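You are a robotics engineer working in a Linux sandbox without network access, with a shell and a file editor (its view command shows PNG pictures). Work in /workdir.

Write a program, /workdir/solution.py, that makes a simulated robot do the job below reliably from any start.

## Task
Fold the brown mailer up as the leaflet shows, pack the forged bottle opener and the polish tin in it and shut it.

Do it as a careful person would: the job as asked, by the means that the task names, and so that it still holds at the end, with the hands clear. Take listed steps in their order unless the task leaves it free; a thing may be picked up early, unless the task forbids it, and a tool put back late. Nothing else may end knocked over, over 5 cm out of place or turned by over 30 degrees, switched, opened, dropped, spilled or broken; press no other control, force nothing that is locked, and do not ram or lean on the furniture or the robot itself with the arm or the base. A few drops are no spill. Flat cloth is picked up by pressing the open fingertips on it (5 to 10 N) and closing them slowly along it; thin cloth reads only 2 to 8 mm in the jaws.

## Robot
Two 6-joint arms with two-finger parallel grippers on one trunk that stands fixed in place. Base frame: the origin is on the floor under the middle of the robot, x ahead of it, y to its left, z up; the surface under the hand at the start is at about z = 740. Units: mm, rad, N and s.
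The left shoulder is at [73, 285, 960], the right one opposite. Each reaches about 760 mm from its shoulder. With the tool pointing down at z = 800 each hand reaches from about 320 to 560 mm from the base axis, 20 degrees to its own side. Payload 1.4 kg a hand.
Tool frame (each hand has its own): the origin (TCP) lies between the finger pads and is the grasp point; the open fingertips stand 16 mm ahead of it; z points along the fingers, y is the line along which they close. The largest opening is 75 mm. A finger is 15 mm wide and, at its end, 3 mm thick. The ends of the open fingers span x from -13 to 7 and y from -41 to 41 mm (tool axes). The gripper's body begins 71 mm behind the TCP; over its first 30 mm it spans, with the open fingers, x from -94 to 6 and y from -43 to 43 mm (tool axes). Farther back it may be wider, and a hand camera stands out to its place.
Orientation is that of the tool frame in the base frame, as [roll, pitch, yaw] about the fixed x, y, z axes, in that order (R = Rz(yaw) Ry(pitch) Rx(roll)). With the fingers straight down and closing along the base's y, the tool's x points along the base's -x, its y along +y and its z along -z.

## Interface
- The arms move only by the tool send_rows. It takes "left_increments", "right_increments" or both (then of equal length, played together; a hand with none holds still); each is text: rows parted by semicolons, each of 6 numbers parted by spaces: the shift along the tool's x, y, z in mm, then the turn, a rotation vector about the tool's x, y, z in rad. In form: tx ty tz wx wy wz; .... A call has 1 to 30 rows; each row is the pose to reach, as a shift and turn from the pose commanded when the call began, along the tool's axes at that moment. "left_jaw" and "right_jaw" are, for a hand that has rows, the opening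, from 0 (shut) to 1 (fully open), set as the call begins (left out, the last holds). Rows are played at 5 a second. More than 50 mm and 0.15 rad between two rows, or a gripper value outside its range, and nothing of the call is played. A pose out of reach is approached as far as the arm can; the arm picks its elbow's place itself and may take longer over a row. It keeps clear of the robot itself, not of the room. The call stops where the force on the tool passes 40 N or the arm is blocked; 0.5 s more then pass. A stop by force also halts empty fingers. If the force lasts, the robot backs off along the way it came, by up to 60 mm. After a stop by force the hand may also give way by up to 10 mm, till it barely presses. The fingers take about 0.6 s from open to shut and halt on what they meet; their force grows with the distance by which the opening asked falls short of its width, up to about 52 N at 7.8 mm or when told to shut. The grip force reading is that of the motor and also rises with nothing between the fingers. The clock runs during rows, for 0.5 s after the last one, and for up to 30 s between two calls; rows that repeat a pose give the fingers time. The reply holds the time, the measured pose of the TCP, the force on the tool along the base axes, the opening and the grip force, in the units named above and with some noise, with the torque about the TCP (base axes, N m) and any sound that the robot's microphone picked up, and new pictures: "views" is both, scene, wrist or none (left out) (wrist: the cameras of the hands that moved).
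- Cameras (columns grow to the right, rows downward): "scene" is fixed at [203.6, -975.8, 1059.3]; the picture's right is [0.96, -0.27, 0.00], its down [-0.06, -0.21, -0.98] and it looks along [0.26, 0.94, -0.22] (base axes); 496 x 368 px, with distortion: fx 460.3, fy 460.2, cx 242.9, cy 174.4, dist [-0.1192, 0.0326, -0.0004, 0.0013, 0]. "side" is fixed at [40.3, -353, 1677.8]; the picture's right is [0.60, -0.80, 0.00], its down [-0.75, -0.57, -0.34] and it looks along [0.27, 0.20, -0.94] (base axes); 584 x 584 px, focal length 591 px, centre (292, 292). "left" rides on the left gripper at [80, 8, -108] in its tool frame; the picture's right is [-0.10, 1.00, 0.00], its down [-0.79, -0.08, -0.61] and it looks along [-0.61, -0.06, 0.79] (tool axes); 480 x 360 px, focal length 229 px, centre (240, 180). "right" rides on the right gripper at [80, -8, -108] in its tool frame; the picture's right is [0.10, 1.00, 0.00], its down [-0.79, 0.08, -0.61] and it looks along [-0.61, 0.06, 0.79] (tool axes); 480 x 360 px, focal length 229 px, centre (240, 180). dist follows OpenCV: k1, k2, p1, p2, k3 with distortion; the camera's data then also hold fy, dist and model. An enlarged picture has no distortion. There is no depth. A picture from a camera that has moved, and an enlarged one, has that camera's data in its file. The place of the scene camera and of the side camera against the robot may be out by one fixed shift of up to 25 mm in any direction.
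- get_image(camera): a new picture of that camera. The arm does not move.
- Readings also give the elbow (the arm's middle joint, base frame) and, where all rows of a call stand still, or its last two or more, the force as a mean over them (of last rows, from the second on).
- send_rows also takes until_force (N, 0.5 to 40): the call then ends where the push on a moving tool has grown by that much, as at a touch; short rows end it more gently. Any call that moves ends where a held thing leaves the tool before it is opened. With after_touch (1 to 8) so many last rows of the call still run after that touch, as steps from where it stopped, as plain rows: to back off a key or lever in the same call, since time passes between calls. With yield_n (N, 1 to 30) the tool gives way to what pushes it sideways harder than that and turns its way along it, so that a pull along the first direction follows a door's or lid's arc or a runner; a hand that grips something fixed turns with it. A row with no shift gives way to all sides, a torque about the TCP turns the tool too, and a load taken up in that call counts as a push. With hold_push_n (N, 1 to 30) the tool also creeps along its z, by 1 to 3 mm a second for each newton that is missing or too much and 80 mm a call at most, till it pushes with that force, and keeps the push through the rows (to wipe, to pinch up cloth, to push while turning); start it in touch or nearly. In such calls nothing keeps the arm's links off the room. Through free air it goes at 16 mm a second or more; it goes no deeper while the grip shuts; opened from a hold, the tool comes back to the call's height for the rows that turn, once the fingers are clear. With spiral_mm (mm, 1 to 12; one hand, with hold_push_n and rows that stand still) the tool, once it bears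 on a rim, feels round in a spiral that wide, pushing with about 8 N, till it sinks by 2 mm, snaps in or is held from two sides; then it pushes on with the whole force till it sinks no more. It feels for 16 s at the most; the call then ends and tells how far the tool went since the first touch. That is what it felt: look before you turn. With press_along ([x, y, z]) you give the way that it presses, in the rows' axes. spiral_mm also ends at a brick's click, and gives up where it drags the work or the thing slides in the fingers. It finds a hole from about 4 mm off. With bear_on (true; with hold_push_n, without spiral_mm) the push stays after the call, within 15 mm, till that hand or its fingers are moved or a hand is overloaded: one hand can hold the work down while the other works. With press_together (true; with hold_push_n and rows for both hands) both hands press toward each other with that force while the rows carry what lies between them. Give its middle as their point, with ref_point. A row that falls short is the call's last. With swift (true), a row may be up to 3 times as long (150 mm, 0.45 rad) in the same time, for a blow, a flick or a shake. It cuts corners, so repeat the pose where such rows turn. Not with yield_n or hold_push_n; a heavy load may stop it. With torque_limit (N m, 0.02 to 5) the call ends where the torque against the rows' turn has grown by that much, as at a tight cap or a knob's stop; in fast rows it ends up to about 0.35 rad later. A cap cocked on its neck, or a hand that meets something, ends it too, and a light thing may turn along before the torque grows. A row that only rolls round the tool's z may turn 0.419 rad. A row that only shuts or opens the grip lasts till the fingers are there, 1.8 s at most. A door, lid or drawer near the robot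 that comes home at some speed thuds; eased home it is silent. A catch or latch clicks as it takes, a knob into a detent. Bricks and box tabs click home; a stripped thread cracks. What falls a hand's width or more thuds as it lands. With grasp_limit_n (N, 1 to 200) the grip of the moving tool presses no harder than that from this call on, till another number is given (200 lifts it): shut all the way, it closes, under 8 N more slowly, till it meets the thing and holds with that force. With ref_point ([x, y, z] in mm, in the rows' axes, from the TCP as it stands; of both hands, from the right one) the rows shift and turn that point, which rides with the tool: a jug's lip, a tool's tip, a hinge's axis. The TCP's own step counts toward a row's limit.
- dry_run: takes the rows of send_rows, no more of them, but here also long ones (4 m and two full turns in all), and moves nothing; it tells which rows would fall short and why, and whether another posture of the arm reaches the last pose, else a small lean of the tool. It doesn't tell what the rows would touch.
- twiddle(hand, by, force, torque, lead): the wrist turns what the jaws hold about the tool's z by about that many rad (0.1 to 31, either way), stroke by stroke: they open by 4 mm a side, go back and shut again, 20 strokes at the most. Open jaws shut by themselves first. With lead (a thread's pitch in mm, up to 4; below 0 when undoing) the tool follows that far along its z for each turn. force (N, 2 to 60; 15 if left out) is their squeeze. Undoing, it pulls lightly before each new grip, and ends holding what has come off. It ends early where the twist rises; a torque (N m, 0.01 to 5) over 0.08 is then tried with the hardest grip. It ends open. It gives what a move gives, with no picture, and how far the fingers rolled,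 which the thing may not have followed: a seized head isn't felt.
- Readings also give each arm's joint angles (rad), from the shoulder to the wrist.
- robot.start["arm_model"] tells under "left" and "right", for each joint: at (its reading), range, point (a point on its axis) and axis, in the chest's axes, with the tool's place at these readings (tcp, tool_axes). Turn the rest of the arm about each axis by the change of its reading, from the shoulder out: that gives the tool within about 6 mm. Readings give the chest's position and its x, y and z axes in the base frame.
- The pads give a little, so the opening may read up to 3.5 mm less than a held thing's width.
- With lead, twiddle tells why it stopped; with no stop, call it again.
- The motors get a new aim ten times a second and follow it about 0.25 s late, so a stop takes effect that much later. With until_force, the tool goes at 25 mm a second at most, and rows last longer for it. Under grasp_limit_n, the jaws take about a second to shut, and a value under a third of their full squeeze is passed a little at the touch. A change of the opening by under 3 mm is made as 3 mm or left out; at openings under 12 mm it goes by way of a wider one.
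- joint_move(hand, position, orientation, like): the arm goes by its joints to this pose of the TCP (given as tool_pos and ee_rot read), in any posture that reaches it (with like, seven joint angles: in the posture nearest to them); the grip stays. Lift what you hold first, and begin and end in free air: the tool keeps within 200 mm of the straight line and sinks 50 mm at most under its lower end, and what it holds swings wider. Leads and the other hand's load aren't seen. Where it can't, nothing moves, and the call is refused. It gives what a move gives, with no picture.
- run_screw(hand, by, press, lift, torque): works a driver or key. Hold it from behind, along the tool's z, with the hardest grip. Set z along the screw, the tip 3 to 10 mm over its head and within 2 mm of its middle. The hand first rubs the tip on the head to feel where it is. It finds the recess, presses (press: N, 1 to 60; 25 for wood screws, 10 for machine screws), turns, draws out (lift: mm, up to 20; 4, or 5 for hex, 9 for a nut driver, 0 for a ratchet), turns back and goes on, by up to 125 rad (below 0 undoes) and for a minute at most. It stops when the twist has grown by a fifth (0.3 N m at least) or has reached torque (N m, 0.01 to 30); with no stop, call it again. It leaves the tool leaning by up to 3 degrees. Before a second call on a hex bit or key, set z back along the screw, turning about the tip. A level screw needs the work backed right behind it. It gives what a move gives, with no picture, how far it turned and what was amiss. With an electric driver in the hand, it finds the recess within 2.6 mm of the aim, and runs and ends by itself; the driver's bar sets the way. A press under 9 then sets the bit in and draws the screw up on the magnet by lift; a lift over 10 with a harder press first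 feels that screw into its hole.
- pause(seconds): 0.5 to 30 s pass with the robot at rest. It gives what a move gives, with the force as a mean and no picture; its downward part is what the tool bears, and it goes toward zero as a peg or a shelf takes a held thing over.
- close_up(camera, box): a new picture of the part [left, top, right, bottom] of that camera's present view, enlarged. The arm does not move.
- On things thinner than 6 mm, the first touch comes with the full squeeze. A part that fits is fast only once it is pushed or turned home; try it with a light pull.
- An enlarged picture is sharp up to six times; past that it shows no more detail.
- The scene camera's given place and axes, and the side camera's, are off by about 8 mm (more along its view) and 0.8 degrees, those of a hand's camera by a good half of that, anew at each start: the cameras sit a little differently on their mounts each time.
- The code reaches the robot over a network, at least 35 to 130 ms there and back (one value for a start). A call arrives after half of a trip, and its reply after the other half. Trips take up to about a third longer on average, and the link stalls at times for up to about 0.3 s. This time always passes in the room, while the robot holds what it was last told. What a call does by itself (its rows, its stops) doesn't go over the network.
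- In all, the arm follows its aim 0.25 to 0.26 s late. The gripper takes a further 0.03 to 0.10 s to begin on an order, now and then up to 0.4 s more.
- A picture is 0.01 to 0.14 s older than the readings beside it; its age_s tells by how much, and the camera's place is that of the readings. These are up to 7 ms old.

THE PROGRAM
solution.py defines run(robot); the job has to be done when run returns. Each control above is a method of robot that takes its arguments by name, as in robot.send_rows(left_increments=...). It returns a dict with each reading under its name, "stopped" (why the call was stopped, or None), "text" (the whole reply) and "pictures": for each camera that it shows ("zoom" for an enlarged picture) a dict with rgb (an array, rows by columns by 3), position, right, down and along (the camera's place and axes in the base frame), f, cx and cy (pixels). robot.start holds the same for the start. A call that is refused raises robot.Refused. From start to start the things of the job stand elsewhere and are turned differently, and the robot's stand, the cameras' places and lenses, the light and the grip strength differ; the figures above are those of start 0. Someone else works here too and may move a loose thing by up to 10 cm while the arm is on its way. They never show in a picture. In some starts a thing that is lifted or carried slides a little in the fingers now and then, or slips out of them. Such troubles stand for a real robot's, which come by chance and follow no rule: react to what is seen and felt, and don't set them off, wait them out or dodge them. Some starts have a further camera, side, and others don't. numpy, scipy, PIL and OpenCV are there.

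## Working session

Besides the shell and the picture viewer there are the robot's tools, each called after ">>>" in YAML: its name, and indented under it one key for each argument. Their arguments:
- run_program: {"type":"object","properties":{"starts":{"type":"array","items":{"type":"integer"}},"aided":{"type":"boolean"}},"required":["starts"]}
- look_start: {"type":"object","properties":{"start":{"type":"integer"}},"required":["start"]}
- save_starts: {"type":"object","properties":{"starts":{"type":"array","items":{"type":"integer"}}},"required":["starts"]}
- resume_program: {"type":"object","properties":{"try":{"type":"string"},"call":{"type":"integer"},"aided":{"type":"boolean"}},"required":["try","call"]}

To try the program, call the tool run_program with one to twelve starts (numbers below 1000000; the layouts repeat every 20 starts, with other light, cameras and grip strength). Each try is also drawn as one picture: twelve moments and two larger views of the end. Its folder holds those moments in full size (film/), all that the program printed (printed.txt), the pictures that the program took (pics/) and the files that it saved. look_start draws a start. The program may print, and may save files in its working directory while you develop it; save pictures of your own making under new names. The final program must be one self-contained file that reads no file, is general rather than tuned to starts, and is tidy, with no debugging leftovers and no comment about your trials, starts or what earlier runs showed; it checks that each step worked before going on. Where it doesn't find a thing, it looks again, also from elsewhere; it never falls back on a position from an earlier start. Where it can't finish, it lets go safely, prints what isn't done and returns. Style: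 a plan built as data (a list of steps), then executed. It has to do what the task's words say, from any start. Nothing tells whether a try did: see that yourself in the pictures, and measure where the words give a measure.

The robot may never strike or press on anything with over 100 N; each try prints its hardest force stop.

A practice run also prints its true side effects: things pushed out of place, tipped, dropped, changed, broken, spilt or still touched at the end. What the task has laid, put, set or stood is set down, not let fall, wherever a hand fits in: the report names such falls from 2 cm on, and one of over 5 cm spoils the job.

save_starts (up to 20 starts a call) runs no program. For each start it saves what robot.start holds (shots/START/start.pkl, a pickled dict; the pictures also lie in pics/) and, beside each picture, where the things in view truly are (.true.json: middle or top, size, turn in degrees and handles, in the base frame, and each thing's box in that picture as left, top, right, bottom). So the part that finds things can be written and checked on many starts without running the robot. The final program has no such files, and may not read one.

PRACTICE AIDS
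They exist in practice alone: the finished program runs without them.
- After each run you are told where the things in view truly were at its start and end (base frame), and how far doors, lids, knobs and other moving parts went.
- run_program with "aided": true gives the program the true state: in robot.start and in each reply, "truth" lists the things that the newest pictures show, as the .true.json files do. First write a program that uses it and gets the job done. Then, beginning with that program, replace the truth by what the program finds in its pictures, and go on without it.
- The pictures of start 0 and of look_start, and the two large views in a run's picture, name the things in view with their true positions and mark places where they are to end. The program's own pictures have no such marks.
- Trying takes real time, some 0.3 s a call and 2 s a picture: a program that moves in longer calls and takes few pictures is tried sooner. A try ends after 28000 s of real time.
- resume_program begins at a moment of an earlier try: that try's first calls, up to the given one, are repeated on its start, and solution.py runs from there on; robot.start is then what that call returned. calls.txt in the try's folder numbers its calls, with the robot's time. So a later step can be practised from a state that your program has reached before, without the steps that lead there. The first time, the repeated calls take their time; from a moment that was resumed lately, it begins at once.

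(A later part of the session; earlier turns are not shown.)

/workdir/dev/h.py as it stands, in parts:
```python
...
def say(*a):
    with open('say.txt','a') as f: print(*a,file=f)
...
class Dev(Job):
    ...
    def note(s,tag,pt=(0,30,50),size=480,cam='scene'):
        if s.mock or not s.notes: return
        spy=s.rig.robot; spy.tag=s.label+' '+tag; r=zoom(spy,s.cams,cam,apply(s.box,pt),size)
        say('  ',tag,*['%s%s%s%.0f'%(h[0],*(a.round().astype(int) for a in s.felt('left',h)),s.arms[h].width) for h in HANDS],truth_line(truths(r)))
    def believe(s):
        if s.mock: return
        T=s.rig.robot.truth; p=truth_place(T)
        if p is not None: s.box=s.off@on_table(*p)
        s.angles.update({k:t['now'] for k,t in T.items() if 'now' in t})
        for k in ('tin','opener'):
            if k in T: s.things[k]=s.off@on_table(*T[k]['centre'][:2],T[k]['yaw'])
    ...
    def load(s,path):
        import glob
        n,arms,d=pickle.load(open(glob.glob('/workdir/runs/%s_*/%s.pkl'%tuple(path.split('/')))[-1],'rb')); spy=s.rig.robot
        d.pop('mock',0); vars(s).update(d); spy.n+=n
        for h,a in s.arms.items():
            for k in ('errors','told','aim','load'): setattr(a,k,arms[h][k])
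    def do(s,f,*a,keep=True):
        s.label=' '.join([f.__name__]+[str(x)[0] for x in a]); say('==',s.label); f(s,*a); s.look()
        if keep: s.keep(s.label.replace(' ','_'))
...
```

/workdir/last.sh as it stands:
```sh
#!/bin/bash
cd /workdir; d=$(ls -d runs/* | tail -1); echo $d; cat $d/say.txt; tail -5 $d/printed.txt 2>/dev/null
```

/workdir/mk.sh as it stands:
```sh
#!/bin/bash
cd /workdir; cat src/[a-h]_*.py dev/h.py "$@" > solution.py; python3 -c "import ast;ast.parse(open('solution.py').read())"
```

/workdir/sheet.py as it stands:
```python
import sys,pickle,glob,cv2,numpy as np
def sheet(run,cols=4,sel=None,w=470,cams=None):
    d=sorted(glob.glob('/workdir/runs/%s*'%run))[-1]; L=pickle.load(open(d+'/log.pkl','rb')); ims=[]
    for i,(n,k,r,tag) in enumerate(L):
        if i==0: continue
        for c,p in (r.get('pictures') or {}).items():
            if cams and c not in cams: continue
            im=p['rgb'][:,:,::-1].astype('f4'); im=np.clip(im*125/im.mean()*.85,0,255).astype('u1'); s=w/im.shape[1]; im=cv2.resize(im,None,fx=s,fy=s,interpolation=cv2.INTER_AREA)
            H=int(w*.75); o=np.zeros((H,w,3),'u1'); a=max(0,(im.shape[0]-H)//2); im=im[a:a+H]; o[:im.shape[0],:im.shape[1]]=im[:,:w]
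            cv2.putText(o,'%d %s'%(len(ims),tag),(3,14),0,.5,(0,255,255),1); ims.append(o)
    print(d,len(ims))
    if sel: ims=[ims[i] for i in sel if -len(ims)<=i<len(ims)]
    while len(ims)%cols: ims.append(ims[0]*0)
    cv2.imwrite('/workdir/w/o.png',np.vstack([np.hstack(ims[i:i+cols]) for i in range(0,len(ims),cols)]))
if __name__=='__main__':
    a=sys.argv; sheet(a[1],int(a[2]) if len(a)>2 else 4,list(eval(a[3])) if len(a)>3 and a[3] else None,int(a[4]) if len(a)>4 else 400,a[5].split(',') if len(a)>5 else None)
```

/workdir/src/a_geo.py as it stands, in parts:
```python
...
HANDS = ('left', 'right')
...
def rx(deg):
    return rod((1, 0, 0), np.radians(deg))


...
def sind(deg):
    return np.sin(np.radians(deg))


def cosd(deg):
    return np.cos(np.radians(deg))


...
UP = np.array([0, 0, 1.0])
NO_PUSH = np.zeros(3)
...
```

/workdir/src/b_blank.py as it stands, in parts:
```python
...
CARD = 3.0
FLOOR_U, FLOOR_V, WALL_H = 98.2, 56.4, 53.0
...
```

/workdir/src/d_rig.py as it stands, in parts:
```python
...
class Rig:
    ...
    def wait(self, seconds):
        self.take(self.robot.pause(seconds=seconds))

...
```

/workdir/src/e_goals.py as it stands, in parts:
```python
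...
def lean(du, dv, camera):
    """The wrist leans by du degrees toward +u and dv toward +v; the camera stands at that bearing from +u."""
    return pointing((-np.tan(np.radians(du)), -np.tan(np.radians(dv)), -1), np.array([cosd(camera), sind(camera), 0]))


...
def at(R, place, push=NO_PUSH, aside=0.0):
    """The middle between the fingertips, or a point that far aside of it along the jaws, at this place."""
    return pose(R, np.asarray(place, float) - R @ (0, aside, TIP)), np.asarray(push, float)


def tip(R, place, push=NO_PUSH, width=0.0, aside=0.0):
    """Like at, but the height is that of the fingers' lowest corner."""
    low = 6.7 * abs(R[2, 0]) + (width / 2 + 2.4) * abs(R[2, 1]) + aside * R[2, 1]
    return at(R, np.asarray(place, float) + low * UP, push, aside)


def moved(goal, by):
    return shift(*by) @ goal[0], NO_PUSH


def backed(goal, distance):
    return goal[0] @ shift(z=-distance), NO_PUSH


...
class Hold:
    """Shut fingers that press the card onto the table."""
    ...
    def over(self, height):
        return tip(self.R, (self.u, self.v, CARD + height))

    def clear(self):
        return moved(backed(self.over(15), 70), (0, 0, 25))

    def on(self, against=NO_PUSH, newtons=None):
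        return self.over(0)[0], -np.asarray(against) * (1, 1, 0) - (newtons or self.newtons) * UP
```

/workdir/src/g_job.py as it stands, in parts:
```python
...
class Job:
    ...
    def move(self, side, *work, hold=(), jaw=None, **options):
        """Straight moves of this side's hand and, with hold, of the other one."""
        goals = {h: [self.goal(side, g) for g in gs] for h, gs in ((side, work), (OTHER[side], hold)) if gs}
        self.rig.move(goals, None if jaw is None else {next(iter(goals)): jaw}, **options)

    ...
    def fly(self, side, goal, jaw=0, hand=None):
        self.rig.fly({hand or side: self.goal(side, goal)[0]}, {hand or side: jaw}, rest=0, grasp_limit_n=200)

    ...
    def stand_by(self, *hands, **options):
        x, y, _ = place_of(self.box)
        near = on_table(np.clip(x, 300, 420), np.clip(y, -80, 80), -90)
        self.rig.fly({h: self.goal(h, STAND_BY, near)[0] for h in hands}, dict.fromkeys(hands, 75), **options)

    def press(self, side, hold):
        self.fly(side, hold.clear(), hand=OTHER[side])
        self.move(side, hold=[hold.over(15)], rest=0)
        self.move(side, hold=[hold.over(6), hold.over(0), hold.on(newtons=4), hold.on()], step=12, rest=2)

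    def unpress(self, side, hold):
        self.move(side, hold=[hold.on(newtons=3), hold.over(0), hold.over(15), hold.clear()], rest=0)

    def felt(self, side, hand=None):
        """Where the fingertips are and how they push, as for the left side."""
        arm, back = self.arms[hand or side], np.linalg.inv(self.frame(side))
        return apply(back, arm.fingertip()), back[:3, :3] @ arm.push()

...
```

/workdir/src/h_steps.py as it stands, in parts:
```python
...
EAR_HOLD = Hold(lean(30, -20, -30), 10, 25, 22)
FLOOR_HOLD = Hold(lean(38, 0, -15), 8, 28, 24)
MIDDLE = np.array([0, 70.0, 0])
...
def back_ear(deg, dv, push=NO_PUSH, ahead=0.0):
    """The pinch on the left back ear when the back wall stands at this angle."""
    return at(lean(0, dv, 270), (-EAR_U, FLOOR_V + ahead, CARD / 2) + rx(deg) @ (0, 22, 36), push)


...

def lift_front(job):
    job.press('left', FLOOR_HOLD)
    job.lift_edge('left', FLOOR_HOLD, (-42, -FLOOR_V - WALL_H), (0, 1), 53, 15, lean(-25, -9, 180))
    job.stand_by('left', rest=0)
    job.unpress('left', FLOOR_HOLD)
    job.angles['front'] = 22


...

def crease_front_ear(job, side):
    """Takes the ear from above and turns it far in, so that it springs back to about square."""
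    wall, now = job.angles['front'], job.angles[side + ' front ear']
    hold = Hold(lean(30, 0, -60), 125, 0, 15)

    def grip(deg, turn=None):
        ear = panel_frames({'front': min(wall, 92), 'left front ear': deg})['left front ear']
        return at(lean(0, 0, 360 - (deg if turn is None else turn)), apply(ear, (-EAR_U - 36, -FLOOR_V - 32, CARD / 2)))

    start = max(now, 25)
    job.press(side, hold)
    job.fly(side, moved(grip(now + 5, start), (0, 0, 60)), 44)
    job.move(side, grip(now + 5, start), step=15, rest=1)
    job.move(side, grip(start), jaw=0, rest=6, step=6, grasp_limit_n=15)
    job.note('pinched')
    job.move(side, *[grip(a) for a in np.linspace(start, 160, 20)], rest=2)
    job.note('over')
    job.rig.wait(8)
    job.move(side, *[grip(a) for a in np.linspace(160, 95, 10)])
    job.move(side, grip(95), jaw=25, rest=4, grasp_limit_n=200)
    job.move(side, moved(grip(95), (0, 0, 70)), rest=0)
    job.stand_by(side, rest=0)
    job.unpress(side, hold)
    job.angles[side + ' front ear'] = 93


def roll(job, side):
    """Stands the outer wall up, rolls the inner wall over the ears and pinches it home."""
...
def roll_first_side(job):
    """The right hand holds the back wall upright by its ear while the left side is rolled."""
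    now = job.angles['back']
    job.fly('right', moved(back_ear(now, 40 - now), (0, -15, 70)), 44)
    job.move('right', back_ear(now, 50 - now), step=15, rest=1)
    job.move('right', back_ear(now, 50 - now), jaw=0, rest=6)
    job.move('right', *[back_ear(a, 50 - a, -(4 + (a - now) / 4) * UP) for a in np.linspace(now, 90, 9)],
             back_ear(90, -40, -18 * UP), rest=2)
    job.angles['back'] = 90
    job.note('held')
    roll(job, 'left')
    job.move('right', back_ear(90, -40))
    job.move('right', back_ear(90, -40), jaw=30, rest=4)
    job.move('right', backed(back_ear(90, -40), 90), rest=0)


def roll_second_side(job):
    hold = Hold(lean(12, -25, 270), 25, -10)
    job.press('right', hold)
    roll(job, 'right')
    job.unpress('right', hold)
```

>>> resume_program:
  try: "057_start4"
  call: 143
  aided: true

```text
start 4: the program ran to its end; ended at 378 s after 32 calls; force stops 1, the hardest at 40 N; side effects: wares box is still touched; picture: runs/058_start4/film.png
truly, at the start (base frame, mm): brown mailer middle [350.0, -43.0, 741.0], turned -95.0 degrees; forged bottle opener middle [582.0, -356.0, 750.0], turned -98.0 degrees; brown mailer inside top [354.0, -43.0, 743.0], turned -95.0 degrees; polish tin middle [524.0, 154.0, 750.0], turned -44.0 degrees; brown mailer left inner wall middle [365.0, 141.0, 741.0], turned to 0.0 degrees (shut 90.0, open 0.0); brown mailer right inner wall middle [335.0, -227.0, 741.0], turned to 0.0 degrees (shut 90.0, open 0.0); brown mailer left wall top middle [362.0, 111.0, 741.0], turned to 0.0 degrees (shut 90.0, open 0.0); brown mailer right wall top middle [337.0, -197.0, 741.0], turned to 0.0 degrees (shut 90.0, open 0.0); brown mailer left front ear middle [278.0, 83.0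, 741.0], turned to -0.0 degrees (shut 90.0, open 0.0); brown mailer left outer wall middle [360.0, 82.0, 741.0], turned to -0.0 degrees (shut 90.0, open 0.0); brown mailer right front ear middle [259.0, -156.0, 741.0], turned to -0.0 degrees (shut 90.0, open 0.0); brown mailer right outer wall middle [340.0, -168.0, 741.0], turned to -0.0 degrees (shut 90.0, open 0.0); brown mailer left back ear middle [441.0, 70.0, 741.0], turned to 0.0 degrees (shut 90.0, open 0.0)
truly, at the end (base frame, mm): brown mailer middle [423.0, -22.0, 741.0], turned -95.0 degrees; forged bottle opener middle [582.0, -356.0, 750.0], turned -98.0 degrees; brown mailer inside top [427.0, -22.0, 743.0], turned -95.0 degrees; polish tin middle [524.0, 154.0, 750.0], turned -44.0 degrees; brown mailer front wall middle [341.0, -14.0, 742.0], turned to 0.1 degrees (shut 90.0, open 0.0); brown mailer back wall middle [499.0, -29.0, 760.0], turned to 43.7 degrees (shut 90.0, open 0.0); brown mailer left front ear middle [353.0, 105.0, 742.0], turned to 0.3 degrees (shut 90.0, open 0.0); brown mailer right back ear middle [472.0, -121.0, 777.0], turned to 90.7 degrees (shut 90.0, open 0.0); brown mailer right outer wall middle [412.0, -146.0, 742.0], turned to 0.5 degrees (shut 90.0, open 0.0); brown mailer left back ear middle [489.0, 67.0, 777.0], turned to 89.3 degrees (shut 90.0, open 0.0); brown mailer lid middle [557.0, -34.0, 816.0], turned to -0.2 degrees (shut 90.0, open 0.0); brown mailer left outer wall middle [435.0, 102.0, 742.0], turned to 0.2 degrees (shut 90.0, open 0.0); brown mailer right wall top middle [409.0, -176.0, 743.0], turned to 17.9 degrees (shut 90.0, open 0.0); brown mailer right front ear middle [331.0, -134.0, 742.0], turned to 1.0 degrees (shut 90.0, open 0.0);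 brown mailer right lid wing middle [548.0, -140.0, 817.0], turned to 0.3 degrees (shut 90.0, open 0.0); brown mailer left wall top middle [438.0, 132.0, 743.0], turned to 18.7 degrees (shut 90.0, open 0.0)
truly, parts that move: brown mailer left inner wall turns from 90 (shut) to 0 (open) degrees: 0 at the start, 0 to 39.4 on the way, 23.3 at the end; brown mailer right inner wall turns from 90 (shut) to 0 (open) degrees: 0 at the start, -0.6 to 48.7 on the way, 25.6 at the end; brown mailer left wall top turns from 90 (shut) to 0 (open) degrees: 0 at the start, 0 to 44.1 on the way, 18.7 at the end; brown mailer right wall top turns from 90 (shut) to 0 (open) degrees: 0 at the start, 0 to 42.9 on the way, 17.9 at the end; brown mailer left front ear turns from 90 (shut) to 0 (open) degrees: -0 at the start, -0 to 0.3 on the way, 0.3 at the end; brown mailer left outer wall turns from 90 (shut) to 0 (open) degrees: -0 at the start, -0.2 to 1.9 on the way, 0.2 at the end; brown mailer right front ear turns from 90 (shut) to 0 (open) degrees: -0 at the start, -0 to 1 on the way, 1 at the end; brown mailer right outer wall turns from 90 (shut) to 0 (open) degrees: -0 at the start, -0.1 to 1.2 on the way, 0.5 at the end
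```

```bash
cd /workdir && ./last.sh
```

```text
runs/058_start4
== raise_back
   90 l[-95  16  17][-2 -4  0]2 r[90 18 23][ 1  0 -6]2 [405, -28, 741] -91 0 | back 88, Lback ear 88, Linner 23, Lrim 19, Rback ear 89, Rinner 26, Rrim 18
   45 l[-95  44  43][0 0 0]2 r[93 48 43][ 0  0 -1]2 [414, -29, 743] -91 1 | back 45, Lback ear 89, Linner 23, Lrim 19, Rback ear 91, Rinner 26, Rrim 18
look 157 t=351 [415, -28, 741] -91 0 | back 44, Lback ear 89, Linner 23, Lrim 19, Rback ear 91, Rinner 26, Rrim 18
checkpoint raise_back 157
== lift_front
  !! 174 stopped in row 8 (right hand): the force on the tool passed its limit at 40 N (the reading []
FAILED stopped in row 8 (right hand): the force on the tool passed its limit at 40 N (the readings are from after the stop); the commanded pose is now the measured one ["s.label=' '.join([f.__name__]+[str(x)[0] for x in a]); say('==',s.label); f(s,*a); s.look()", "job.lift_edge('left', FLOOR_HOLD, (-42, -FLOOR_V - WALL_H), (0, 1), 53, 15, lean(-25, -9, 180))", 'self.move(side, finger(0.5, 0, 3, 1), finger(0.5, 0, 4, 5), finger(0.5, -1, push, 5),', 'self.rig.move(goals, None if jaw is None else {next(iter(goals)): jaw}, **options)', 'self.play({h: self.line(h, g, step, turn) for h, g in goals.items()}, jaws, **options)']
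   failed l[-48 -86   6][0 0 0]30 r[ 5 27  6][0 0 0]0 [423, -22, 741] -95 0 | back 44, Lback ear 89, Lrim 19, Rback ear 91, Rrim 18
```

```bash
cd /workdir && cat > lg.py <<'E'
import pickle,sys,glob,numpy as np
d=sorted(glob.glob('/workdir/runs/%s*'%sys.argv[1]))[-1]; L=pickle.load(open(d+'/log.pkl','rb'))
last=int(open(d+'/calls.txt').read().split('\n')[-2].split()[0]); o=last-(len(L)-1)
H=sys.argv[4:] or ['left','right']
for i,(n,k,r,t) in enumerate(L):
    if int(sys.argv[2])<=i+o<=int(sys.argv[3]) and 'left_width' in r:
        print(i+o,n[:4],*['%s%s F%s w%.1f'%(h[0],np.round(r[h+'_tool_pos']).astype(int).tolist(),np.round(r[h+'_contact_force']).astype(int).tolist(),r[h+'_width']) for h in H])
E
python3 lg.py 058 158 175; python3 sheet.py 058 2 '[-1]' 640 zoom
```

```text
158 send l[385, 166, 948] F[1, 1, -1] w74.9 r[443, -85, 856] F[-1, -1, 2] w0.0
159 send l[385, 166, 948] F[2, 0, 0] w74.9 r[442, -39, 778] F[0, -1, 2] w0.0
160 send l[385, 166, 948] F[2, -1, 0] w74.9 r[433, -45, 750] F[1, -1, 27] w0.0
161 send l[307, 21, 832] F[3, -2, 0] w30.5 r[433, -45, 750] F[1, -1, 27] w0.0
162 send l[307, 22, 780] F[-1, 0, 2] w30.5 r[433, -45, 750] F[1, -1, 28] w0.0
163 send l[305, 24, 761] F[-2, 2, 9] w30.5 r[433, -45, 750] F[1, -1, 27] w0.0
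164 send l[321, 26, 763] F[-13, 1, 1] w31.4 r[431, -44, 749] F[6, -4, 29] w0.0
165 send l[375, 10, 809] F[0, 0, -1] w30.5 r[431, -44, 749] F[6, -3, 29] w0.0
166 send l[304, 22, 796] F[1, 0, -3] w30.5 r[434, -44, 751] F[1, -3, 27] w0.0
167 send l[307, 23, 782] F[0, 0, 2] w30.5 r[434, -44, 751] F[1, -2, 28] w0.0
168 send l[305, 24, 762] F[-1, 1, 6] w30.5 r[434, -44, 751] F[0, -2, 26] w0.0
169 send l[322, 24, 763] F[-12, 3, 1] w31.4 r[431, -43, 749] F[7, -3, 29] w0.0
170 send l[376, 10, 809] F[0, 0, -2] w30.5 r[431, -43, 749] F[7, -3, 29] w0.0
171 send l[305, 21, 798] F[2, -1, -2] w30.5 r[434, -44, 750] F[0, -2, 28] w0.0
172 send l[307, 21, 782] F[-1, 0, 2] w30.5 r[434, -44, 750] F[0, -3, 28] w0.0
173 send l[305, 24, 761] F[-1, 0, 7] w30.5 r[434, -44, 750] F[0, -3, 28] w0.0
174 send l[320, 27, 762] F[0, -1, -2] w30.5 r[442, -36, 759] F[-2, -3, 9] w0.0
/workdir/runs/058_start4 3
```

View /workdir/w/o.png

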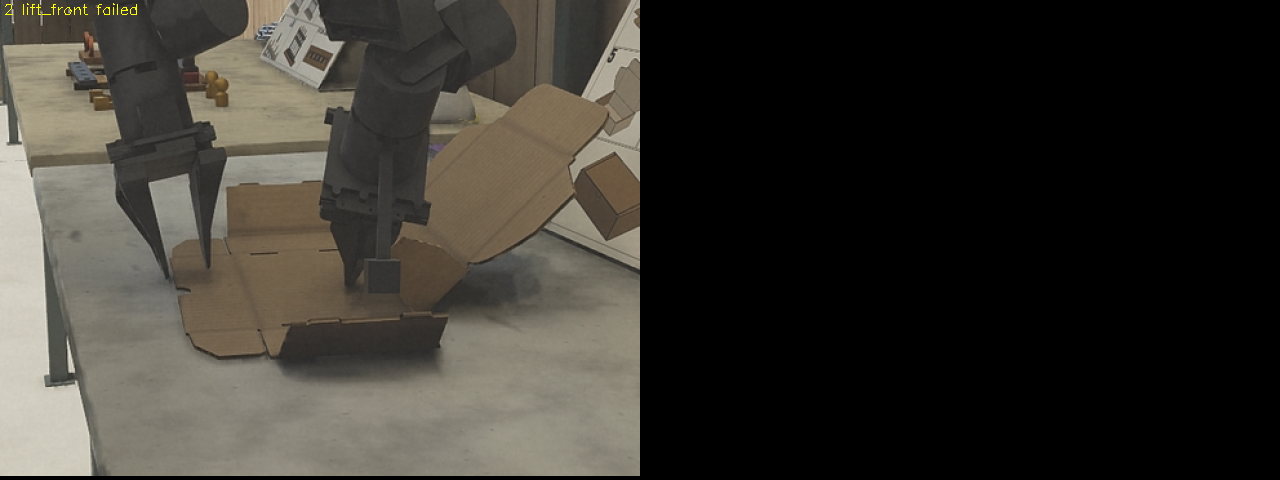

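```bash
cd /workdir && grep -n "lift(" dev/x*.py | cut -c1-220; cat dev/x9.py | cut -c1-200; cat runs/02[012]*/say.txt | cut -c1-170 | head -50
```

```text
dev/x20.py:6:        H=lift(x,'left',(-208.5,0),(1,0),RH,(10,5)); S('lift')
dev/x24.py:37:        H=lift(x,'left',(-208.5,0),(1,0),RH,(10,18),P=9); S('lift')
def run(robot):
    x=X(robot,'/workdir/runs/022_start4/b.pkl'); rig=x.rig
    try:
        RH=lean(40,20,-60); RW=lean(-20,-6,190); U=-25
        x.path('right',RH,(10,5,3),(10,5,25),(10,15,25),step=12); x.press('right',RH,10,15,(0,-3,-24))
        def P(a,rest):
            i,w,fi,fw=wall_tip(a,rest=rest); return (U,-56.4+i,w,0,fi,fw)
        S=lambda t,h=['left']:x.snap(t,(-80,-30,30),320,hands=h)
        x.path('left',RW,(U,-112,25),P(30,35),step=12)
        x.path('left',RW,*[P(a,35) for a in np.linspace(30,128,11)],step=15,rest=2); S('at 128')
        x.spy.pause(seconds=10); S('10 s')
        x.path('left',RW,*[P(a,70) for a in np.linspace(128,50,7)],step=15,rest=1); S('back')
        a=x.a.get('front wall',72)
        def E(f,off=7,r=38):
            F=panel_frames({'front':a,'left front ear':f})['left front ear']; return tuple(apply(F,(-94.8-r,-56.4-22,1.5-off)))
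        p=E(-25,12)
        x.path('left',RW,(U,-100,70),(*p[:2],70),p,step=20)
        x.path('left',RW,*[E(f) for f in np.linspace(-10,165,13)],step=15,rest=2); S('ear 165')
        x.path('left',RW,*[E(f) for f in np.linspace(150,60,6)],step=20,rest=1); S('ear back')
        x.path('left',RW,(*E(60)[:2],80),step=20)
        x.keep('ear')
        RS=lean(-8,-25,270)
        x.go('left',RS,-216,0,60)
        x.path('left',RS,(-216,0,6),(-216,0,0,0,0,-2),step=12,rest=2); x.st('left')
        x.path('left',RS,(-209.5,0,0,3,0,-2),step=3,rest=2); x.st('left')
        def Q(o,e,f,fw=0,depth=3,dy=0):
            i,w=roll_tip(o,e,depth); return (-98.2+i-2.5-dy,0,max(w,0),f,0,fw)
        x.path('left',RS,Q(0,0,8,-1),step=5,rest=2); x.st('left')
        x.path('left',RS,Q(2,5,8,2),Q(5,12,7,2),Q(11,22,5,1),Q(20,30,4),Q(32,40,3),Q(45,50,2),step=15,rest=1); S('lifted')
        x.path('left',RS,(-215,0,70),step=20,rest=1); S('let go')
        x.keep('flap')
        RS=lean(0,-25,270)
        x.path('left',RS,(-260,0,60),(-255,0,32),step=20,jaw=75)
        x.path('left',RS,*[Q(o,e,f,fw,15,37.5) for o,e,f,fw in ((20,15,0,0),(30,30,1,0),(42,42,2,0),(55,55,2,0),(66,66,2,0),(76,78,2,-1))],step=15,rest=1); S('76/78')
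        x.path('left',RS,*[Q(o,e,f,fw,15,36) for o,e,f,fw in ((84,92,2,-2),(89,108,1,-3),(92,125,0,-5))],step=15,rest=1); S('92/125')
        x.keep('over')
        x.path('left',RS,(-99,0,28),(-96,0,22),(-95,0,20),step=15,jaw=0,rest=5,grasp_limit_n=30); x.st('left'); S('pinched')
        x.path('left',RS,(-95,0,20),jaw=30,rest=3); S('opened')
        x.path('left',RS,(-95,0,90),step=20); S('up')
    finally: x.spy.save()
 left [-97.4  19.2   2.4] [-2.5  2.1  7.9] 0.0
 right [99.6 18.4  2.7] [-1.5 -1.4  9. ] 0.0
 left [-103.5   20.9    2.6] [-1.2  0.9  4.2] 0.0
 right [88.3  2.5  3.3] [ 5.4 -5.6 12.9] 0.0
dragged l[-99.  19.  59.][-0.  0. -1.] r[101.  20.  58.][ 1. -0. -2.] [345.0, -36.0, 742.0] yaw -98 tilt 0 | 
press left -6.2700000000000005 [1.3 6.  2.5] [-2.1  7.7 19.7]
 right [101.2 216.    1.9] [-6.3 -2.3  1.1] 0.0
 right [ 98.2 207.5   1. ] [ 8.8  0.  -0.6] 0.0
up l[1. 6. 3.][-0.  7. 19.] r[ 98. 145. 113.][-5. -3. -1.] [345.0, -36.0, 741.0] yaw -98 tilt 0 | 
released l[1. 6. 3.][-2.  7. 20.] r[110. 188. 114.][-6. -1. -0.] [345.0, -36.0, 741.0] yaw -98 tilt 0 | 
checkpoint a 29
press right -14.003333333333332 [ 8.8 -7.5  1.9] [-1.6 -6.8 16.4]
 left [ -29.5 -118.2    1.9] [0.7 0.3 6.5] 0.0
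 left [ -32.3 -108.     1.7] [-4.  -0.3  6.4] 0.0
up l[-30. -72.  46.][ 1. -0. -2.] r[ 7. -5.  2.][ 0. -6. 14.] [349.0, -26.0, 741.0] yaw -99 tilt 0 | front 1
released l[ -29. -119.   44.][ 1. -2. -0.] r[18. -7.  2.][-0. -5. 15.] [349.0, -26.0, 741.0] yaw -99 tilt 0 | front 1
again l[-30. -81.  31.][-2.  1.  2.] r[19. -7.  2.][-1. -5. 14.] [349.0, -25.0, 741.0] yaw -99 tilt 0 | front 1
at -58 l[-30. -58.  30.][-2.  2.  1.] r[19. -7.  2.][-0. -5. 14.] [349.0, -25.0, 741.0] yaw -99 tilt 0 | front 1
back l[ -30. -107.   31.][ 1. -2. -1.] r[19. -7.  2.][ 0. -6. 15.] [349.0, -25.0, 741.0] yaw -99 tilt 0 | front 1
at -40 l[-30. -42.  31.][-2.  2.  1.] r[19. -7.  2.][-0. -5. 14.] [349.0, -25.0, 741.0] yaw -99 tilt 0 | front 1
back l[ -31. -107.   30.][ 1. -3. -0.] r[19. -7.  2.][ 1. -4. 14.] [349.0, -25.0, 741.0] yaw -99 tilt 0 | front 1
checkpoint b 55
press right [5.5 2.6 5.7] push [  6.1  -3.7 -18.3] read [ -1.5  -5.5 -26.5] 0.0
 left [ -28.5 -115.6    3.1] push [ 1.9  1.2 -6.5] read [ 1.4  1.2 -4.2] 0.0
 left [-17.7 -65.4  21.1] push [ 0.6  1.8 -0.7] read [ 1.3  1.9 -0.4] 0.0
 right [5.5 1.9 6.1] push [  6.1  -3.7 -18.6] read [ -3.4  -7.2 -26.6] 0.0
up l[-20. -63.  56.][-1. -0.  1.] r[6. 2. 6.][  6.  -4. -19.] [350.0, -43.0, 741.0] yaw -95 tilt 0 | 
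released l[ -23. -119.   49.][ 1.  1. -3.] r[6. 2. 6.][  6.  -4. -19.] [350.0, -43.0, 741.0] yaw -95 tilt 0 | 
again l[-26. -81.  31.][-0. -0.  2.] r[6. 2. 6.][  6.  -4. -19.] [350.0, -43.0, 741.0] yaw -95 tilt 0 | 
 left [-25.6 -58.6  31.5] push [-0.3 -0.2  1.5] read [ 1.6  1.9 -0.4] 0.0
at -58 l[-26. -59.  31.][-0. -0.  2.] r[6. 2. 6.][  6.  -4. -19.] [350.0, -43.0, 741.0] yaw -95 tilt 0 | 
back l[ -25. -106.   29.][-2. -1.  8.] r[6. 2. 6.][  6.  -4. -19.] [350.0, -43.0, 741.0] yaw -95 tilt 0 | 
 left [-26.2 -40.4  32.3] push [ 0.2  0.1 -0.1] read [ 1.8  2.1 -1. ] 0.0
at -40 l[-26. -40.  32.][ 0.  0. -0.] r[6. 2. 6.][  6.  -4. -19.] [350.0, -43.0, 741.0] yaw -95 tilt 0 | 
back l[ -26. -108.   32.][ 0.  1. -1.] r[6. 2. 6.][  6.  -4. -19.] [349.0, -43.0, 741.0] yaw -95 tilt 0 | 
checkpoint b 30
press right [6.  2.8 6.8] push [  4.1  -3.8 -20.9] read [ -1.9 -10.1 -27.5] 0.0
 left [ -24.8 -115.8    0.8] push [-0.1 -0.  -2.9] read [ 0.3  0.1 -3.4] 0.0
 left [ -25.3 -112.2    0.9] push [ 0.2  4.7 -3.4] read [-1.4  4.7 -1.9] 0.0
 left [ -27.9 -113.3    0.7] push [ 0.6 10.7 -2.2] read [-3.8  8.3  1.6] 0.0
(0, 0, 10) l[-18. -76.  23.][-0.  1. -1.] [350.0, -43.0, 741.0] yaw -95 tilt 0 | 
 left [ -25.9 -117.3    0.1] push [-0.1  0.1 -2. ] read [ 1.4  1.7 -6.6] 0.0
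 left [ -27.3 -111.6    0.1] push [ 0.4  4.3 -2.2] read [ 2.5  7.  -3.7] 0.0
 left [ -31.4 -115.2   -0.1] push [ 1.2 17.1 -1.5] read [ 3.3 16.6  0.3] 0.0
(0, 0, 16) l[ -31. -113.   16.][ 1. 17.  0.] [350.0, -43.0, 741.0] yaw -95 tilt 0 | front 18
 left [ -24.8 -117.4    0.9] push [ 0.   0.5 -2.9] read [-0.4 -0.2 -5.1] 0.0
 left [ -26.2 -110.9    1. ] push [ 0.   4.2 -3. ] read [-1.1  4.  -0.5] 0.0
 left [ -27.9 -112.1    0.8] push [ 0.4 10.4 -2. ] read [-0.7  8.8 -0.3] 0.0
(0, -10, 10) l[ -29. -110.   16.][ 1. 10.  1.] [349.0, -43.0, 741.0] yaw -95 tilt 0 | front 21
 left [ -25.8 -114.1    1.5] push [ 0.1 -0.4 -2.8] read [ 2.   1.2 -2.5] 0.0
```

```bash
cd /workdir && cat > dev/y4.py <<'E'
def main(job):
    job.load('058/raise_back'); side='left'; hold=Hold(lean(38, 0, -15), 12, 28, 21)
    job.press(side,hold)
    for k,(U,du,dv,width,push,down) in enumerate([(-45,-25,-9,30,15,5),(-45,-25,-9,30,15,10),(-45,-25,-9,30,19,8),(-50,-25,-12,0,15,8),(-50,-25,-3,30,15,8),(-75,0,-9,30,15,5),(-75,0,-9,30,15,10),(-45,-25,-20,30,15,8)]):
        R=lean(du,dv,180); edge=np.array([U,-109.,0]); toward=np.array([0,1.,0]); radius=53
        aside=-np.sign(R[:,1]@toward)*(width/2 if width else -2.4)
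        def finger(ahead,height,forward=0.,d=0.): return tip(R,edge+ahead*toward+height*UP,forward*toward-d*UP,width,aside)
        def arc(deg,forward): return finger(radius*(1-cosd(deg)),radius*sind(deg),forward)
        braced=[hold.on(0.4*push*toward)]
        if k==0: job.fly(side,finger(-6,70),width)
        try:
            job.move(side,finger(-6,20),jaw=width,rest=1)
            job.move(side,finger(-5,5),finger(-5,0,0,2),step=12,rest=2); a=job.felt(side)
            job.move(side,finger(0.5,0,3,1),finger(0.5,0,4,down),finger(0.5,-1,push,down),hold=braced,step=3,rest=2); b=job.felt(side)
            job.move(side,finger(0.5,2,push),finger(1,7,push),arc(17,push),hold=braced,step=6,rest=2)
            say(U,du,dv,width,push,down,*a,*b); job.note('up',(-40,-90,10),120)
            job.move(side,finger(-4,12),finger(-10,25),hold=[hold.on()],rest=0); job.believe()
        except Failed as e: say(e); job.move(side,finger(-10,25)); job.move(side,hold=[hold.on()])
E
./mk.sh dev/y4.py; python3 dev/mock.py 058 -1 | grep -v 'finger/'
```

```text
[] k {'arms': 15}
[] k {'arms': 13}
[] k {'arms': 19}
[] k {'arms': 13}
[] k {'arms': 13}
[] k {'arms': 8}
[] k {'arms': 19}
[] k {'arms': 13}
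[] k {'arms': 10}
[] k {'arms': 24}
[] k {'arms': 8}
[] k {'arms': 5}
[] k {'arms': 11}
[] k {'arms': 5}
ok 44 calls 76 s []
```

>>> resume_program:
  try: "058_start4"
  call: 157
  aided: true

```text
start 4: the program ran to its end; ended at 426 s after 50 calls; force stops 3, the hardest at 40 N; side effects: wares box is still touched; picture: runs/059_start4/film.png
truly, at the start (base frame, mm): brown mailer middle [350.0, -43.0, 741.0], turned -95.0 degrees; forged bottle opener middle [582.0, -356.0, 750.0], turned -98.0 degrees; brown mailer inside top [354.0, -43.0, 743.0], turned -95.0 degrees; polish tin middle [524.0, 154.0, 750.0], turned -44.0 degrees; brown mailer left inner wall middle [365.0, 141.0, 741.0], turned to 0.0 degrees (shut 90.0, open 0.0); brown mailer right inner wall middle [335.0, -227.0, 741.0], turned to 0.0 degrees (shut 90.0, open 0.0); brown mailer left wall top middle [362.0, 111.0, 741.0], turned to 0.0 degrees (shut 90.0, open 0.0); brown mailer right wall top middle [337.0, -197.0, 741.0], turned to 0.0 degrees (shut 90.0, open 0.0); brown mailer left front ear middle [278.0, 83.0, 741.0], turned to -0.0 degrees (shut 90.0, open 0.0); brown mailer left outer wall middle [360.0, 82.0, 741.0], turned to -0.0 degrees (shut 90.0, open 0.0); brown mailer right front ear middle [259.0, -156.0, 741.0], turned to -0.0 degrees (shut 90.0, open 0.0); brown mailer right outer wall middle [340.0, -168.0, 741.0], turned to -0.0 degrees (shut 90.0, open 0.0); brown mailer left back ear middle [441.0, 70.0, 741.0], turned to 0.0 degrees (shut 90.0, open 0.0)
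truly, at the end (base frame, mm): brown mailer middle [447.0, -15.0, 741.0], turned -108.0 degrees; forged bottle opener middle [582.0, -356.0, 750.0], turned -98.0 degrees; brown mailer inside top [451.0, -16.0, 743.0], turned -108.0 degrees; polish tin middle [545.0, 163.0, 750.0], turned -28.0 degrees; brown mailer back wall middle [519.0, -39.0, 760.0], turned to 43.1 degrees (shut 90.0, open 0.0); brown mailer front wall middle [368.0, 10.0, 742.0], turned to 0.6 degrees (shut 90.0, open 0.0); brown mailer right back ear middle [473.0, -123.0, 777.0], turned to 90.6 degrees (shut 90.0, open 0.0); brown mailer left front ear middle [406.0, 124.0, 742.0], turned to 0.9 degrees (shut 90.0, open 0.0); brown mailer right outer wall middle [409.0, -134.0, 742.0], turned to 1.0 degrees (shut 90.0, open 0.0); brown mailer left back ear middle [532.0, 58.0, 777.0], turned to 89.2 degrees (shut 90.0, open 0.0); brown mailer lid middle [576.0, -57.0, 815.0], turned to -0.3 degrees (shut 90.0, open 0.0); brown mailer right wall top middle [400.0, -162.0, 743.0], turned to 17.3 degrees (shut 90.0, open 0.0); brown mailer right front ear middle [333.0, -104.0, 742.0], turned to 1.4 degrees (shut 90.0, open 0.0); brown mailer left outer wall middle [485.0, 104.0, 742.0], turned to 1.0 degrees (shut 90.0, open 0.0); brown mailer right lid wing middle [544.0, -158.0, 816.0], turned to 0.2 degrees (shut 90.0, open 0.0); brown mailer right inner wall middle [393.0, -183.0, 762.0], turned to 24.7 degrees (shut 90.0, open 0.0)
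truly, parts that move: brown mailer left inner wall turns from 90 (shut) to 0 (open) degrees: 0 at the start, 0 to 23.3 on the way, 23 at the end; brown mailer right inner wall turns from 90 (shut) to 0 (open) degrees: 0 at the start, 0 to 25.7 on the way, 24.7 at the end; brown mailer left wall top turns from 90 (shut) to 0 (open) degrees: 0 at the start, 0 to 19 on the way, 18.9 at the end; brown mailer right wall top turns from 90 (shut) to 0 (open) degrees: 0 at the start, 0 to 18.3 on the way, 17.3 at the end; brown mailer left front ear turns from 90 (shut) to 0 (open) degrees: -0 at the start, -0 to 0.9 on the way, 0.9 at the end; brown mailer left outer wall turns from 90 (shut) to 0 (open) degrees: -0 at the start, -0 to 1.5 on the way, 1 at the end; brown mailer right front ear turns from 90 (shut) to 0 (open) degrees: -0 at the start, -0 to 1.4 on the way, 1.4 at the end; brown mailer right outer wall turns from 90 (shut) to 0 (open) degrees: -0 at the start, -0 to 1 on the way, 1 at the end
```

```bash
cd /workdir && ./last.sh | sed 's/, Lback.*//'; python3 sheet.py 059 4 '' 330 zoom
```

```text
runs/059_start4
-45 -25 -9 30 15 5 [ -48.9 -101.1    5.6] [ 2.1  1.2 -6.2] [-59.1 -91.5   3. ] [ 4.8 15.7 -9.9]
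   up l[-37 -34  44][-2 -1  4]30 r[ 9 31  6][  5  -8 -14]0 [420, -27, 741] -94 0 | back 44
  !! 171 stopped in row 2 (right hand): the force on the tool passed its limit at 40 N (the reading []
stopped in row 2 (right hand): the force on the tool passed its limit at 40 N (the readings are from after the stop); the commanded pose is now the measured one
  !! 176 stopped in row 8 (right hand): the force on the tool passed its limit at 40 N (the reading []
stopped in row 8 (right hand): the force on the tool passed its limit at 40 N (the readings are from after the stop); the commanded pose is now the measured one
-50 -25 -12 0 15 8 [ -49.2 -113.8    3.2] [-1.1 -1.8  1.7] [-49.8 -55.3  21.2] [-2.7 -5.3  7.6]
   up l[-39 -43  51][-2 -4  4]0 r[ 1 32  5][ 11 -10  -7]0 [438, -18, 741] -103 0 | back 43
-50 -25 -3 30 15 8 [-50.6 -93.9   5.8] [ 0.9 -0.7 -3.7] [-57.  -97.    3.2] [  3.1  16.8 -12.7]
   up l[-41 -18  47][-1 -1  0]30 r[10 16  4][  6  -5 -14]0 [439, -17, 741] -103 0 | back 43
  !! 193 stopped in row 8 (right hand): the force on the tool passed its limit at 40 N (the reading []
stopped in row 8 (right hand): the force on the tool passed its limit at 40 N (the readings are from after the stop); the commanded pose is now the measured one
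-75 0 -9 30 15 10 [ -77.9 -100.     2.5] [ 0.7 -0.1 -1.4] [-77.7 -90.2   1.8] [ 1.1 13.9 -7.6]
   up l[-62 -29  44][0 0 0]30 r[ 5 22  5][  9  -6 -11]0 [445, -15, 741] -107 0 | back 43
-45 -25 -20 30 15 8 [ -47.1 -103.     8.5] [ 1.9  2.7 -7.2] [ -50.3 -100.3    4.7] [  2.1  18.1 -11.1]
   up l[-41 -28  60][-3 -8 10]30 r[ 7 18  5][  8  -6 -12]0 [447, -15, 741] -108 0 | back 43
/workdir/runs/059_start4 5
```

```bash
cd /workdir && python3 lg.py 059 158 208 | cut -c1-120
```

```text
158 send l[385, 166, 948] F[2, -1, 0] w74.9 r[442, -90, 856] F[-4, -1, 1] w0.0
159 send l[385, 166, 948] F[1, -1, 0] w74.9 r[442, -43, 778] F[0, -1, 2] w0.0
160 send l[385, 166, 948] F[2, 0, 0] w74.9 r[435, -48, 753] F[-1, -4, 26] w0.0
161 send l[308, 25, 832] F[0, 0, 2] w30.5 r[435, -48, 753] F[0, -2, 27] w0.0
162 send l[307, 25, 780] F[0, 1, 3] w30.5 r[435, -48, 753] F[1, -3, 26] w0.0
163 send l[306, 28, 761] F[-2, 1, 11] w30.5 r[435, -48, 753] F[0, -3, 27] w0.0
164 send l[324, 32, 763] F[-12, 2, 0] w31.2 r[432, -48, 750] F[6, -4, 25] w0.0
165 send l[372, 14, 800] F[2, -1, -1] w30.5 r[432, -48, 750] F[7, -3, 26] w0.0
167 send l[304, 24, 785] F[1, -1, -1] w30.5 r[437, -48, 754] F[0, -3, 26] w0.0
168 send l[316, 32, 781] F[-2, 2, 1] w30.5 r[437, -48, 754] F[0, -3, 25] w0.0
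169 send l[313, 34, 761] F[-2, 1, 6] w30.5 r[437, -48, 754] F[-1, -3, 26] w0.0
170 send l[326, 34, 762] F[-13, 0, 5] w31.2 r[433, -47, 750] F[6, -4, 26] w0.0
171 send l[323, 37, 762] F[1, -1, 6] w30.5 r[443, -40, 759] F[-1, -4, 11] w0.0
172 send l[317, 29, 789] F[0, 0, -3] w30.5 r[443, -40, 760] F[-1, -3, 10] w0.0
173 send l[317, 29, 789] F[1, 0, -2] w30.5 r[437, -46, 750] F[2, 2, 27] w0.0
174 send l[320, 30, 783] F[-2, 1, 1] w30.5 r[437, -46, 750] F[2, 1, 27] w0.0
175 send l[320, 32, 762] F[0, 0, 4] w30.5 r[437, -46, 750] F[2, 2, 26] w0.0
176 send l[330, 36, 762] F[-2, 1, 3] w30.5 r[448, -37, 760] F[3, -4, 10] w0.0
177 send l[316, 27, 787] F[2, 0, -1] w30.5 r[448, -37, 760] F[0, -4, 10] w0.0
178 send l[316, 27, 787] F[1, -1, -1] w30.5 r[442, -42, 752] F[6, 2, 24] w0.0
179 send l[301, 33, 781] F[2, -1, -1] w0.0 r[442, -42, 752] F[4, 3, 24] w0.0
180 send l[299, 36, 758] F[-1, 2, 5] w0.0 r[442, -42, 752] F[4, 3, 25] w0.0
181 send l[356, 32, 775] F[-1, 0, 1] w0.0 r[439, -41, 749] F[9, 1, 26] w0.2
182 send l[367, 22, 804] F[0, -1, -1] w0.0 r[439, -41, 749] F[9, -1, 27] w0.2
184 send l[299, 36, 784] F[2, -2, -2] w0.0 r[442, -43, 750] F[2, 1, 25] w0.0
185 send l[351, 60, 784] F[-5, 3, 0] w30.0 r[442, -43, 750] F[2, 2, 25] w0.0
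186 send l[350, 60, 761] F[-2, 2, 1] w30.0 r[442, -43, 750] F[2, 1, 24] w0.0
187 send l[360, 61, 762] F[-16, 5, 1] w31.2 r[440, -40, 748] F[7, -4, 33] w0.0
188 send l[422, 35, 803] F[0, -1, -1] w30.0 r[440, -40, 748] F[6, -6, 33] w0.0
190 send l[347, 60, 786] F[3, -1, -2] w30.0 r[442, -41, 749] F[2, -3, 31] w0.0
191 send l[353, 76, 780] F[-1, 2, 0] w30.0 r[442, -41, 749] F[3, -2, 31] w0.0
192 send l[352, 78, 758] F[-1, 0, 2] w30.0 r[442, -41, 749] F[3, -2, 32] w0.0
193 send l[362, 76, 761] F[1, 0, 1] w30.0 r[455, -32, 761] F[1, -3, 10] w0.0
194 send l[347, 82, 782] F[2, -1, 0] w30.0 r[455, -32, 760] F[0, -4, 9] w0.0
195 send l[347, 82, 782] F[1, -2, -1] w30.0 r[449, -38, 751] F[4, 2, 25] w0.0
196 send l[350, 81, 780] F[-2, 2, 1] w30.0 r[449, -38, 751] F[3, 2, 24] w0.0
197 send l[348, 82, 757] F[-2, 1, 2] w30.0 r[449, -38, 751] F[3, 2, 25] w0.0
198 send l[366, 75, 759] F[-14, 6, 2] w30.7 r[446, -36, 749] F[7, -1, 27] w0.0
199 send l[414, 52, 798] F[1, 0, -2] w30.0 r[446, -36, 749] F[7, -1, 28] w0.0
201 send l[345, 81, 782] F[-4, 3, 2] w30.0 r[448, -38, 749] F[3, 1, 27] w0.0
202 send l[351, 65, 782] F[2, -1, -1] w30.0 r[448, -38, 749] F[2, 2, 27] w0.0
203 send l[350, 67, 762] F[0, -1, 6] w30.0 r[448, -38, 749] F[3, 0, 28] w0.0
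204 send l[364, 65, 764] F[-13, 4, 1] w30.7 r[446, -36, 749] F[9, -3, 30] w0.0
205 send l[420, 41, 815] F[0, 0, 0] w30.0 r[446, -36, 749] F[6, -2, 30] w0.0
207 send l[351, 65, 788] F[2, -1, -2] w30.0 r[450, -39, 749] F[0, 0, 28] w0.0
```

View /workdir/w/o.png

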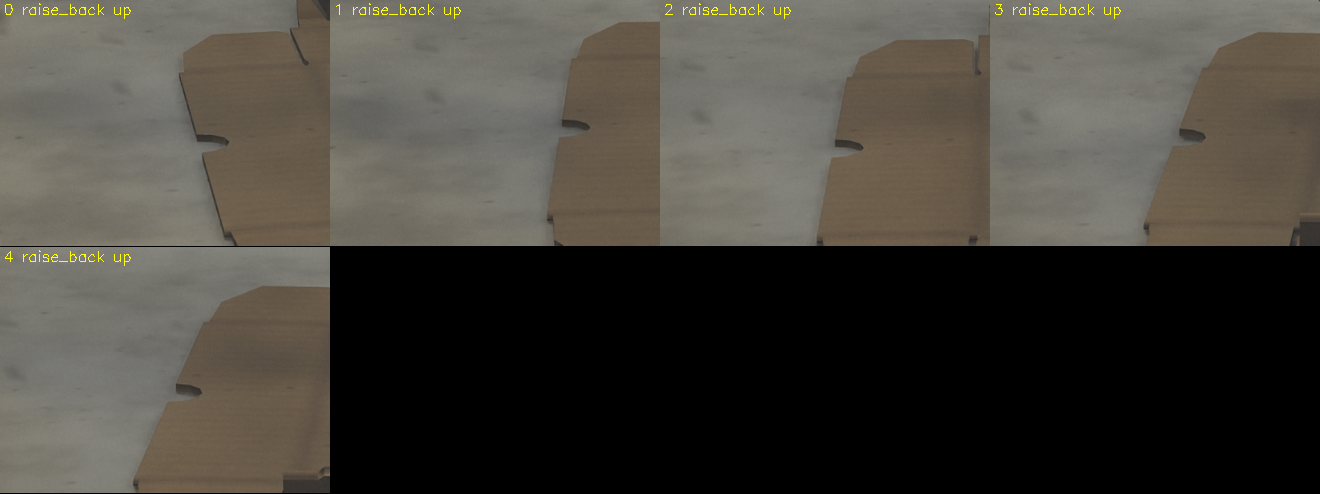

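```bash
cd /workdir && python3 - <<'E'
s=open('src/h_steps.py').read()
a=s.index("def lift_front"); b=s.index("def crease_front_ear")
s=s[:a]+'''def take_back_ear(job):
    now = job.angles['back']
    job.fly('right', moved(back_ear(now, 40 - now), (0, -15, 70)), 44)
    job.move('right', back_ear(now, 50 - now), step=15, rest=1)
    job.move('right', back_ear(now, 50 - now), jaw=0, rest=6)
    return now


def front_finger(deg, slack=0):
    """Shut fingers that hold the front wall at this angle, when it would rest at slack."""
    along, normal = rx(-deg) @ (0, -1, 0), rx(-deg) @ -UP
    place = (-45, -FLOOR_V, CARD / 2) + WALL_H * along + 4 * normal + 18 * rx(-max(deg, 118)) @ (0, 1, 0)
    force = np.clip(12 * (deg - slack), 0, 170 + deg) / (WALL_H if deg < 110 else WALL_H - 18)
    return at(lean(-30, -30, 180), np.maximum(place, (-999, -999, 8)), force * rx(-max(deg, 70)) @ UP)


def crease_front(job):
    """Pushes the front wall far over, so that it springs back to about upright."""
    hold, now = FLOOR_HOLD, job.angles['front']
    if now < 22:
        back, now = take_back_ear(job), 24
        job.move('right', back_ear(back - 11, 61 - back, -3 * UP), rest=2)
        job.note('tipped')
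        job.fly('left', moved(front_finger(now), (0, -25, 60)))
        job.move('left', moved(front_finger(now), (0, -25, 0)), moved(front_finger(now), (0, 0, 0)), step=12, rest=2)
        job.move('right', back_ear(back - 6, 56 - back), rest=1)
        job.move('right', back_ear(back - 6, 56 - back), jaw=40, rest=4)
        job.move('right', moved(back_ear(back, 40 - back), (0, -15, 70)), rest=0)
        job.note('propped')
        job.fly('left', hold.clear(), hand='right')
        job.move('left', hold=[hold.over(20), hold.over(8)], step=15)
        job.move('left', front_finger(now), hold=[hold.over(4), hold.over(0), hold.on(newtons=4), hold.on()], rest=2)
        job.note('pressed')
    else:
        job.press('left', hold)
        job.fly('left', moved(front_finger(now), (0, -15, 60)))
        job.move('left', moved(front_finger(now), (0, -15, 0)), step=15, rest=1)
    job.move('left', *[front_finger(a, now - 20) for a in np.linspace(now, job.overbend, 14)], step=10, rest=2)
    job.note('over')
    job.rig.wait(20)
    job.note('held')
    job.move('left', *[front_finger(a, 100) for a in np.linspace(job.overbend, 60, 8)],
             moved(front_finger(55), (0, 0, 60)), step=12)
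    job.stand_by('left', rest=0)
    job.unpress('left', hold)
    job.angles['front'] = 90


'''+s[b:]
s=s.replace('''    now = job.angles['back']
    job.fly('right', moved(back_ear(now, 40 - now), (0, -15, 70)), 44)
    job.move('right', back_ear(now, 50 - now), step=15, rest=1)
    job.move('right', back_ear(now, 50 - now), jaw=0, rest=6)
    job.move('right', *[''','''    now = take_back_ear(job)
    job.move('right', *[''')
s=s.replace("Hold(lean(38, 0, -15), 8, 28, 24)","Hold(lean(35, -12, -45), 0, 10, 20)")
open('src/h_steps.py','w').write(s)
E
cat > dev/y3.py <<'E'
def main(job):
    job.load('058/raise_back'); job.overbend=146
    job.do(crease_front)
    for side in HANDS: job.do(crease_front_ear,side)
    job.do(roll_first_side); job.do(roll_second_side)
E
./mk.sh dev/y3.py; python3 dev/mock.py 058 -1 | grep -v 'finger/'
```

```text
ok 3 calls 7 s ['FAILED the right hand does not reach [ 467. -117.  799.] ["s.label=\' \'.join([f.__name__]+[str(x)[0] for x in a]); say(\'==\',s.label); f(s,*a); s.look()", "job.move(\'right\', back_ear(back - 11, 61 - back, -3 * UP), rest=2)", \'self.rig.move(goals, None if jaw is None else {next(iter(goals)): jaw}, **options)\', \'self.play({h: self.line(h, g, step, turn) for h, g in goals.items()}, jaws, **options)\']\n']
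```

```bash
cd /workdir && python3 - <<'E'
s=open('src/h_steps.py').read()
s=s.replace('''def take_back_ear(job):
    now = job.angles['back']
    job.fly('right', moved(back_ear(now, 40 - now), (0, -15, 70)), 44)
    job.move('right', back_ear(now, 50 - now), step=15, rest=1)
    job.move('right', back_ear(now, 50 - now), jaw=0, rest=6)
    return now
''','''def take_back_ear(job, dv):
    """The right hand pinches its back ear. Gives the goals by which it turns the back wall from there."""
    now = job.angles['back']

    def turned(deg, push=NO_PUSH):
        return back_ear(deg, dv + now - deg, push)

    job.fly('right', moved(back_ear(now, -15), (0, -15, 70)), 44)
    job.move('right', turned(now), step=15, rest=1)
    job.move('right', turned(now), jaw=0, rest=6)
    return turned
''')
s=s.replace("back, now = take_back_ear(job), 24","ear, back, now = take_back_ear(job, -15), job.angles['back'], 24")
s=s.replace("back_ear(back - 11, 61 - back, -3 * UP)","ear(back - 11, -3 * UP)").replace("back_ear(back - 6, 56 - back)","ear(back - 6)").replace("moved(back_ear(back, 40 - back), (0, -15, 70))","moved(ear(back), (0, -15, 70))")
a=s.index("    now = take_back_ear(job)"); b=s.index("def roll_second_side")
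s=s[:a]+'''    ear, now = take_back_ear(job, 0), job.angles['back']
    job.move('right', *[ear(a, -(4 + (a - now) / 4) * UP) for a in np.linspace(now, 90, 9)], ear(90, -18 * UP), rest=2)
    job.angles['back'] = 90
    job.note('held')
    roll(job, 'left')
    job.move('right', ear(90))
    job.move('right', ear(90), jaw=30, rest=4)
    job.move('right', backed(ear(90), 90), rest=0)


'''+s[b:]
open('src/h_steps.py','w').write(s)
E
./mk.sh dev/y3.py; python3 dev/mock.py 058 -1 | grep -v 'finger/'
```

```text
ok 84 calls 203 s []
```

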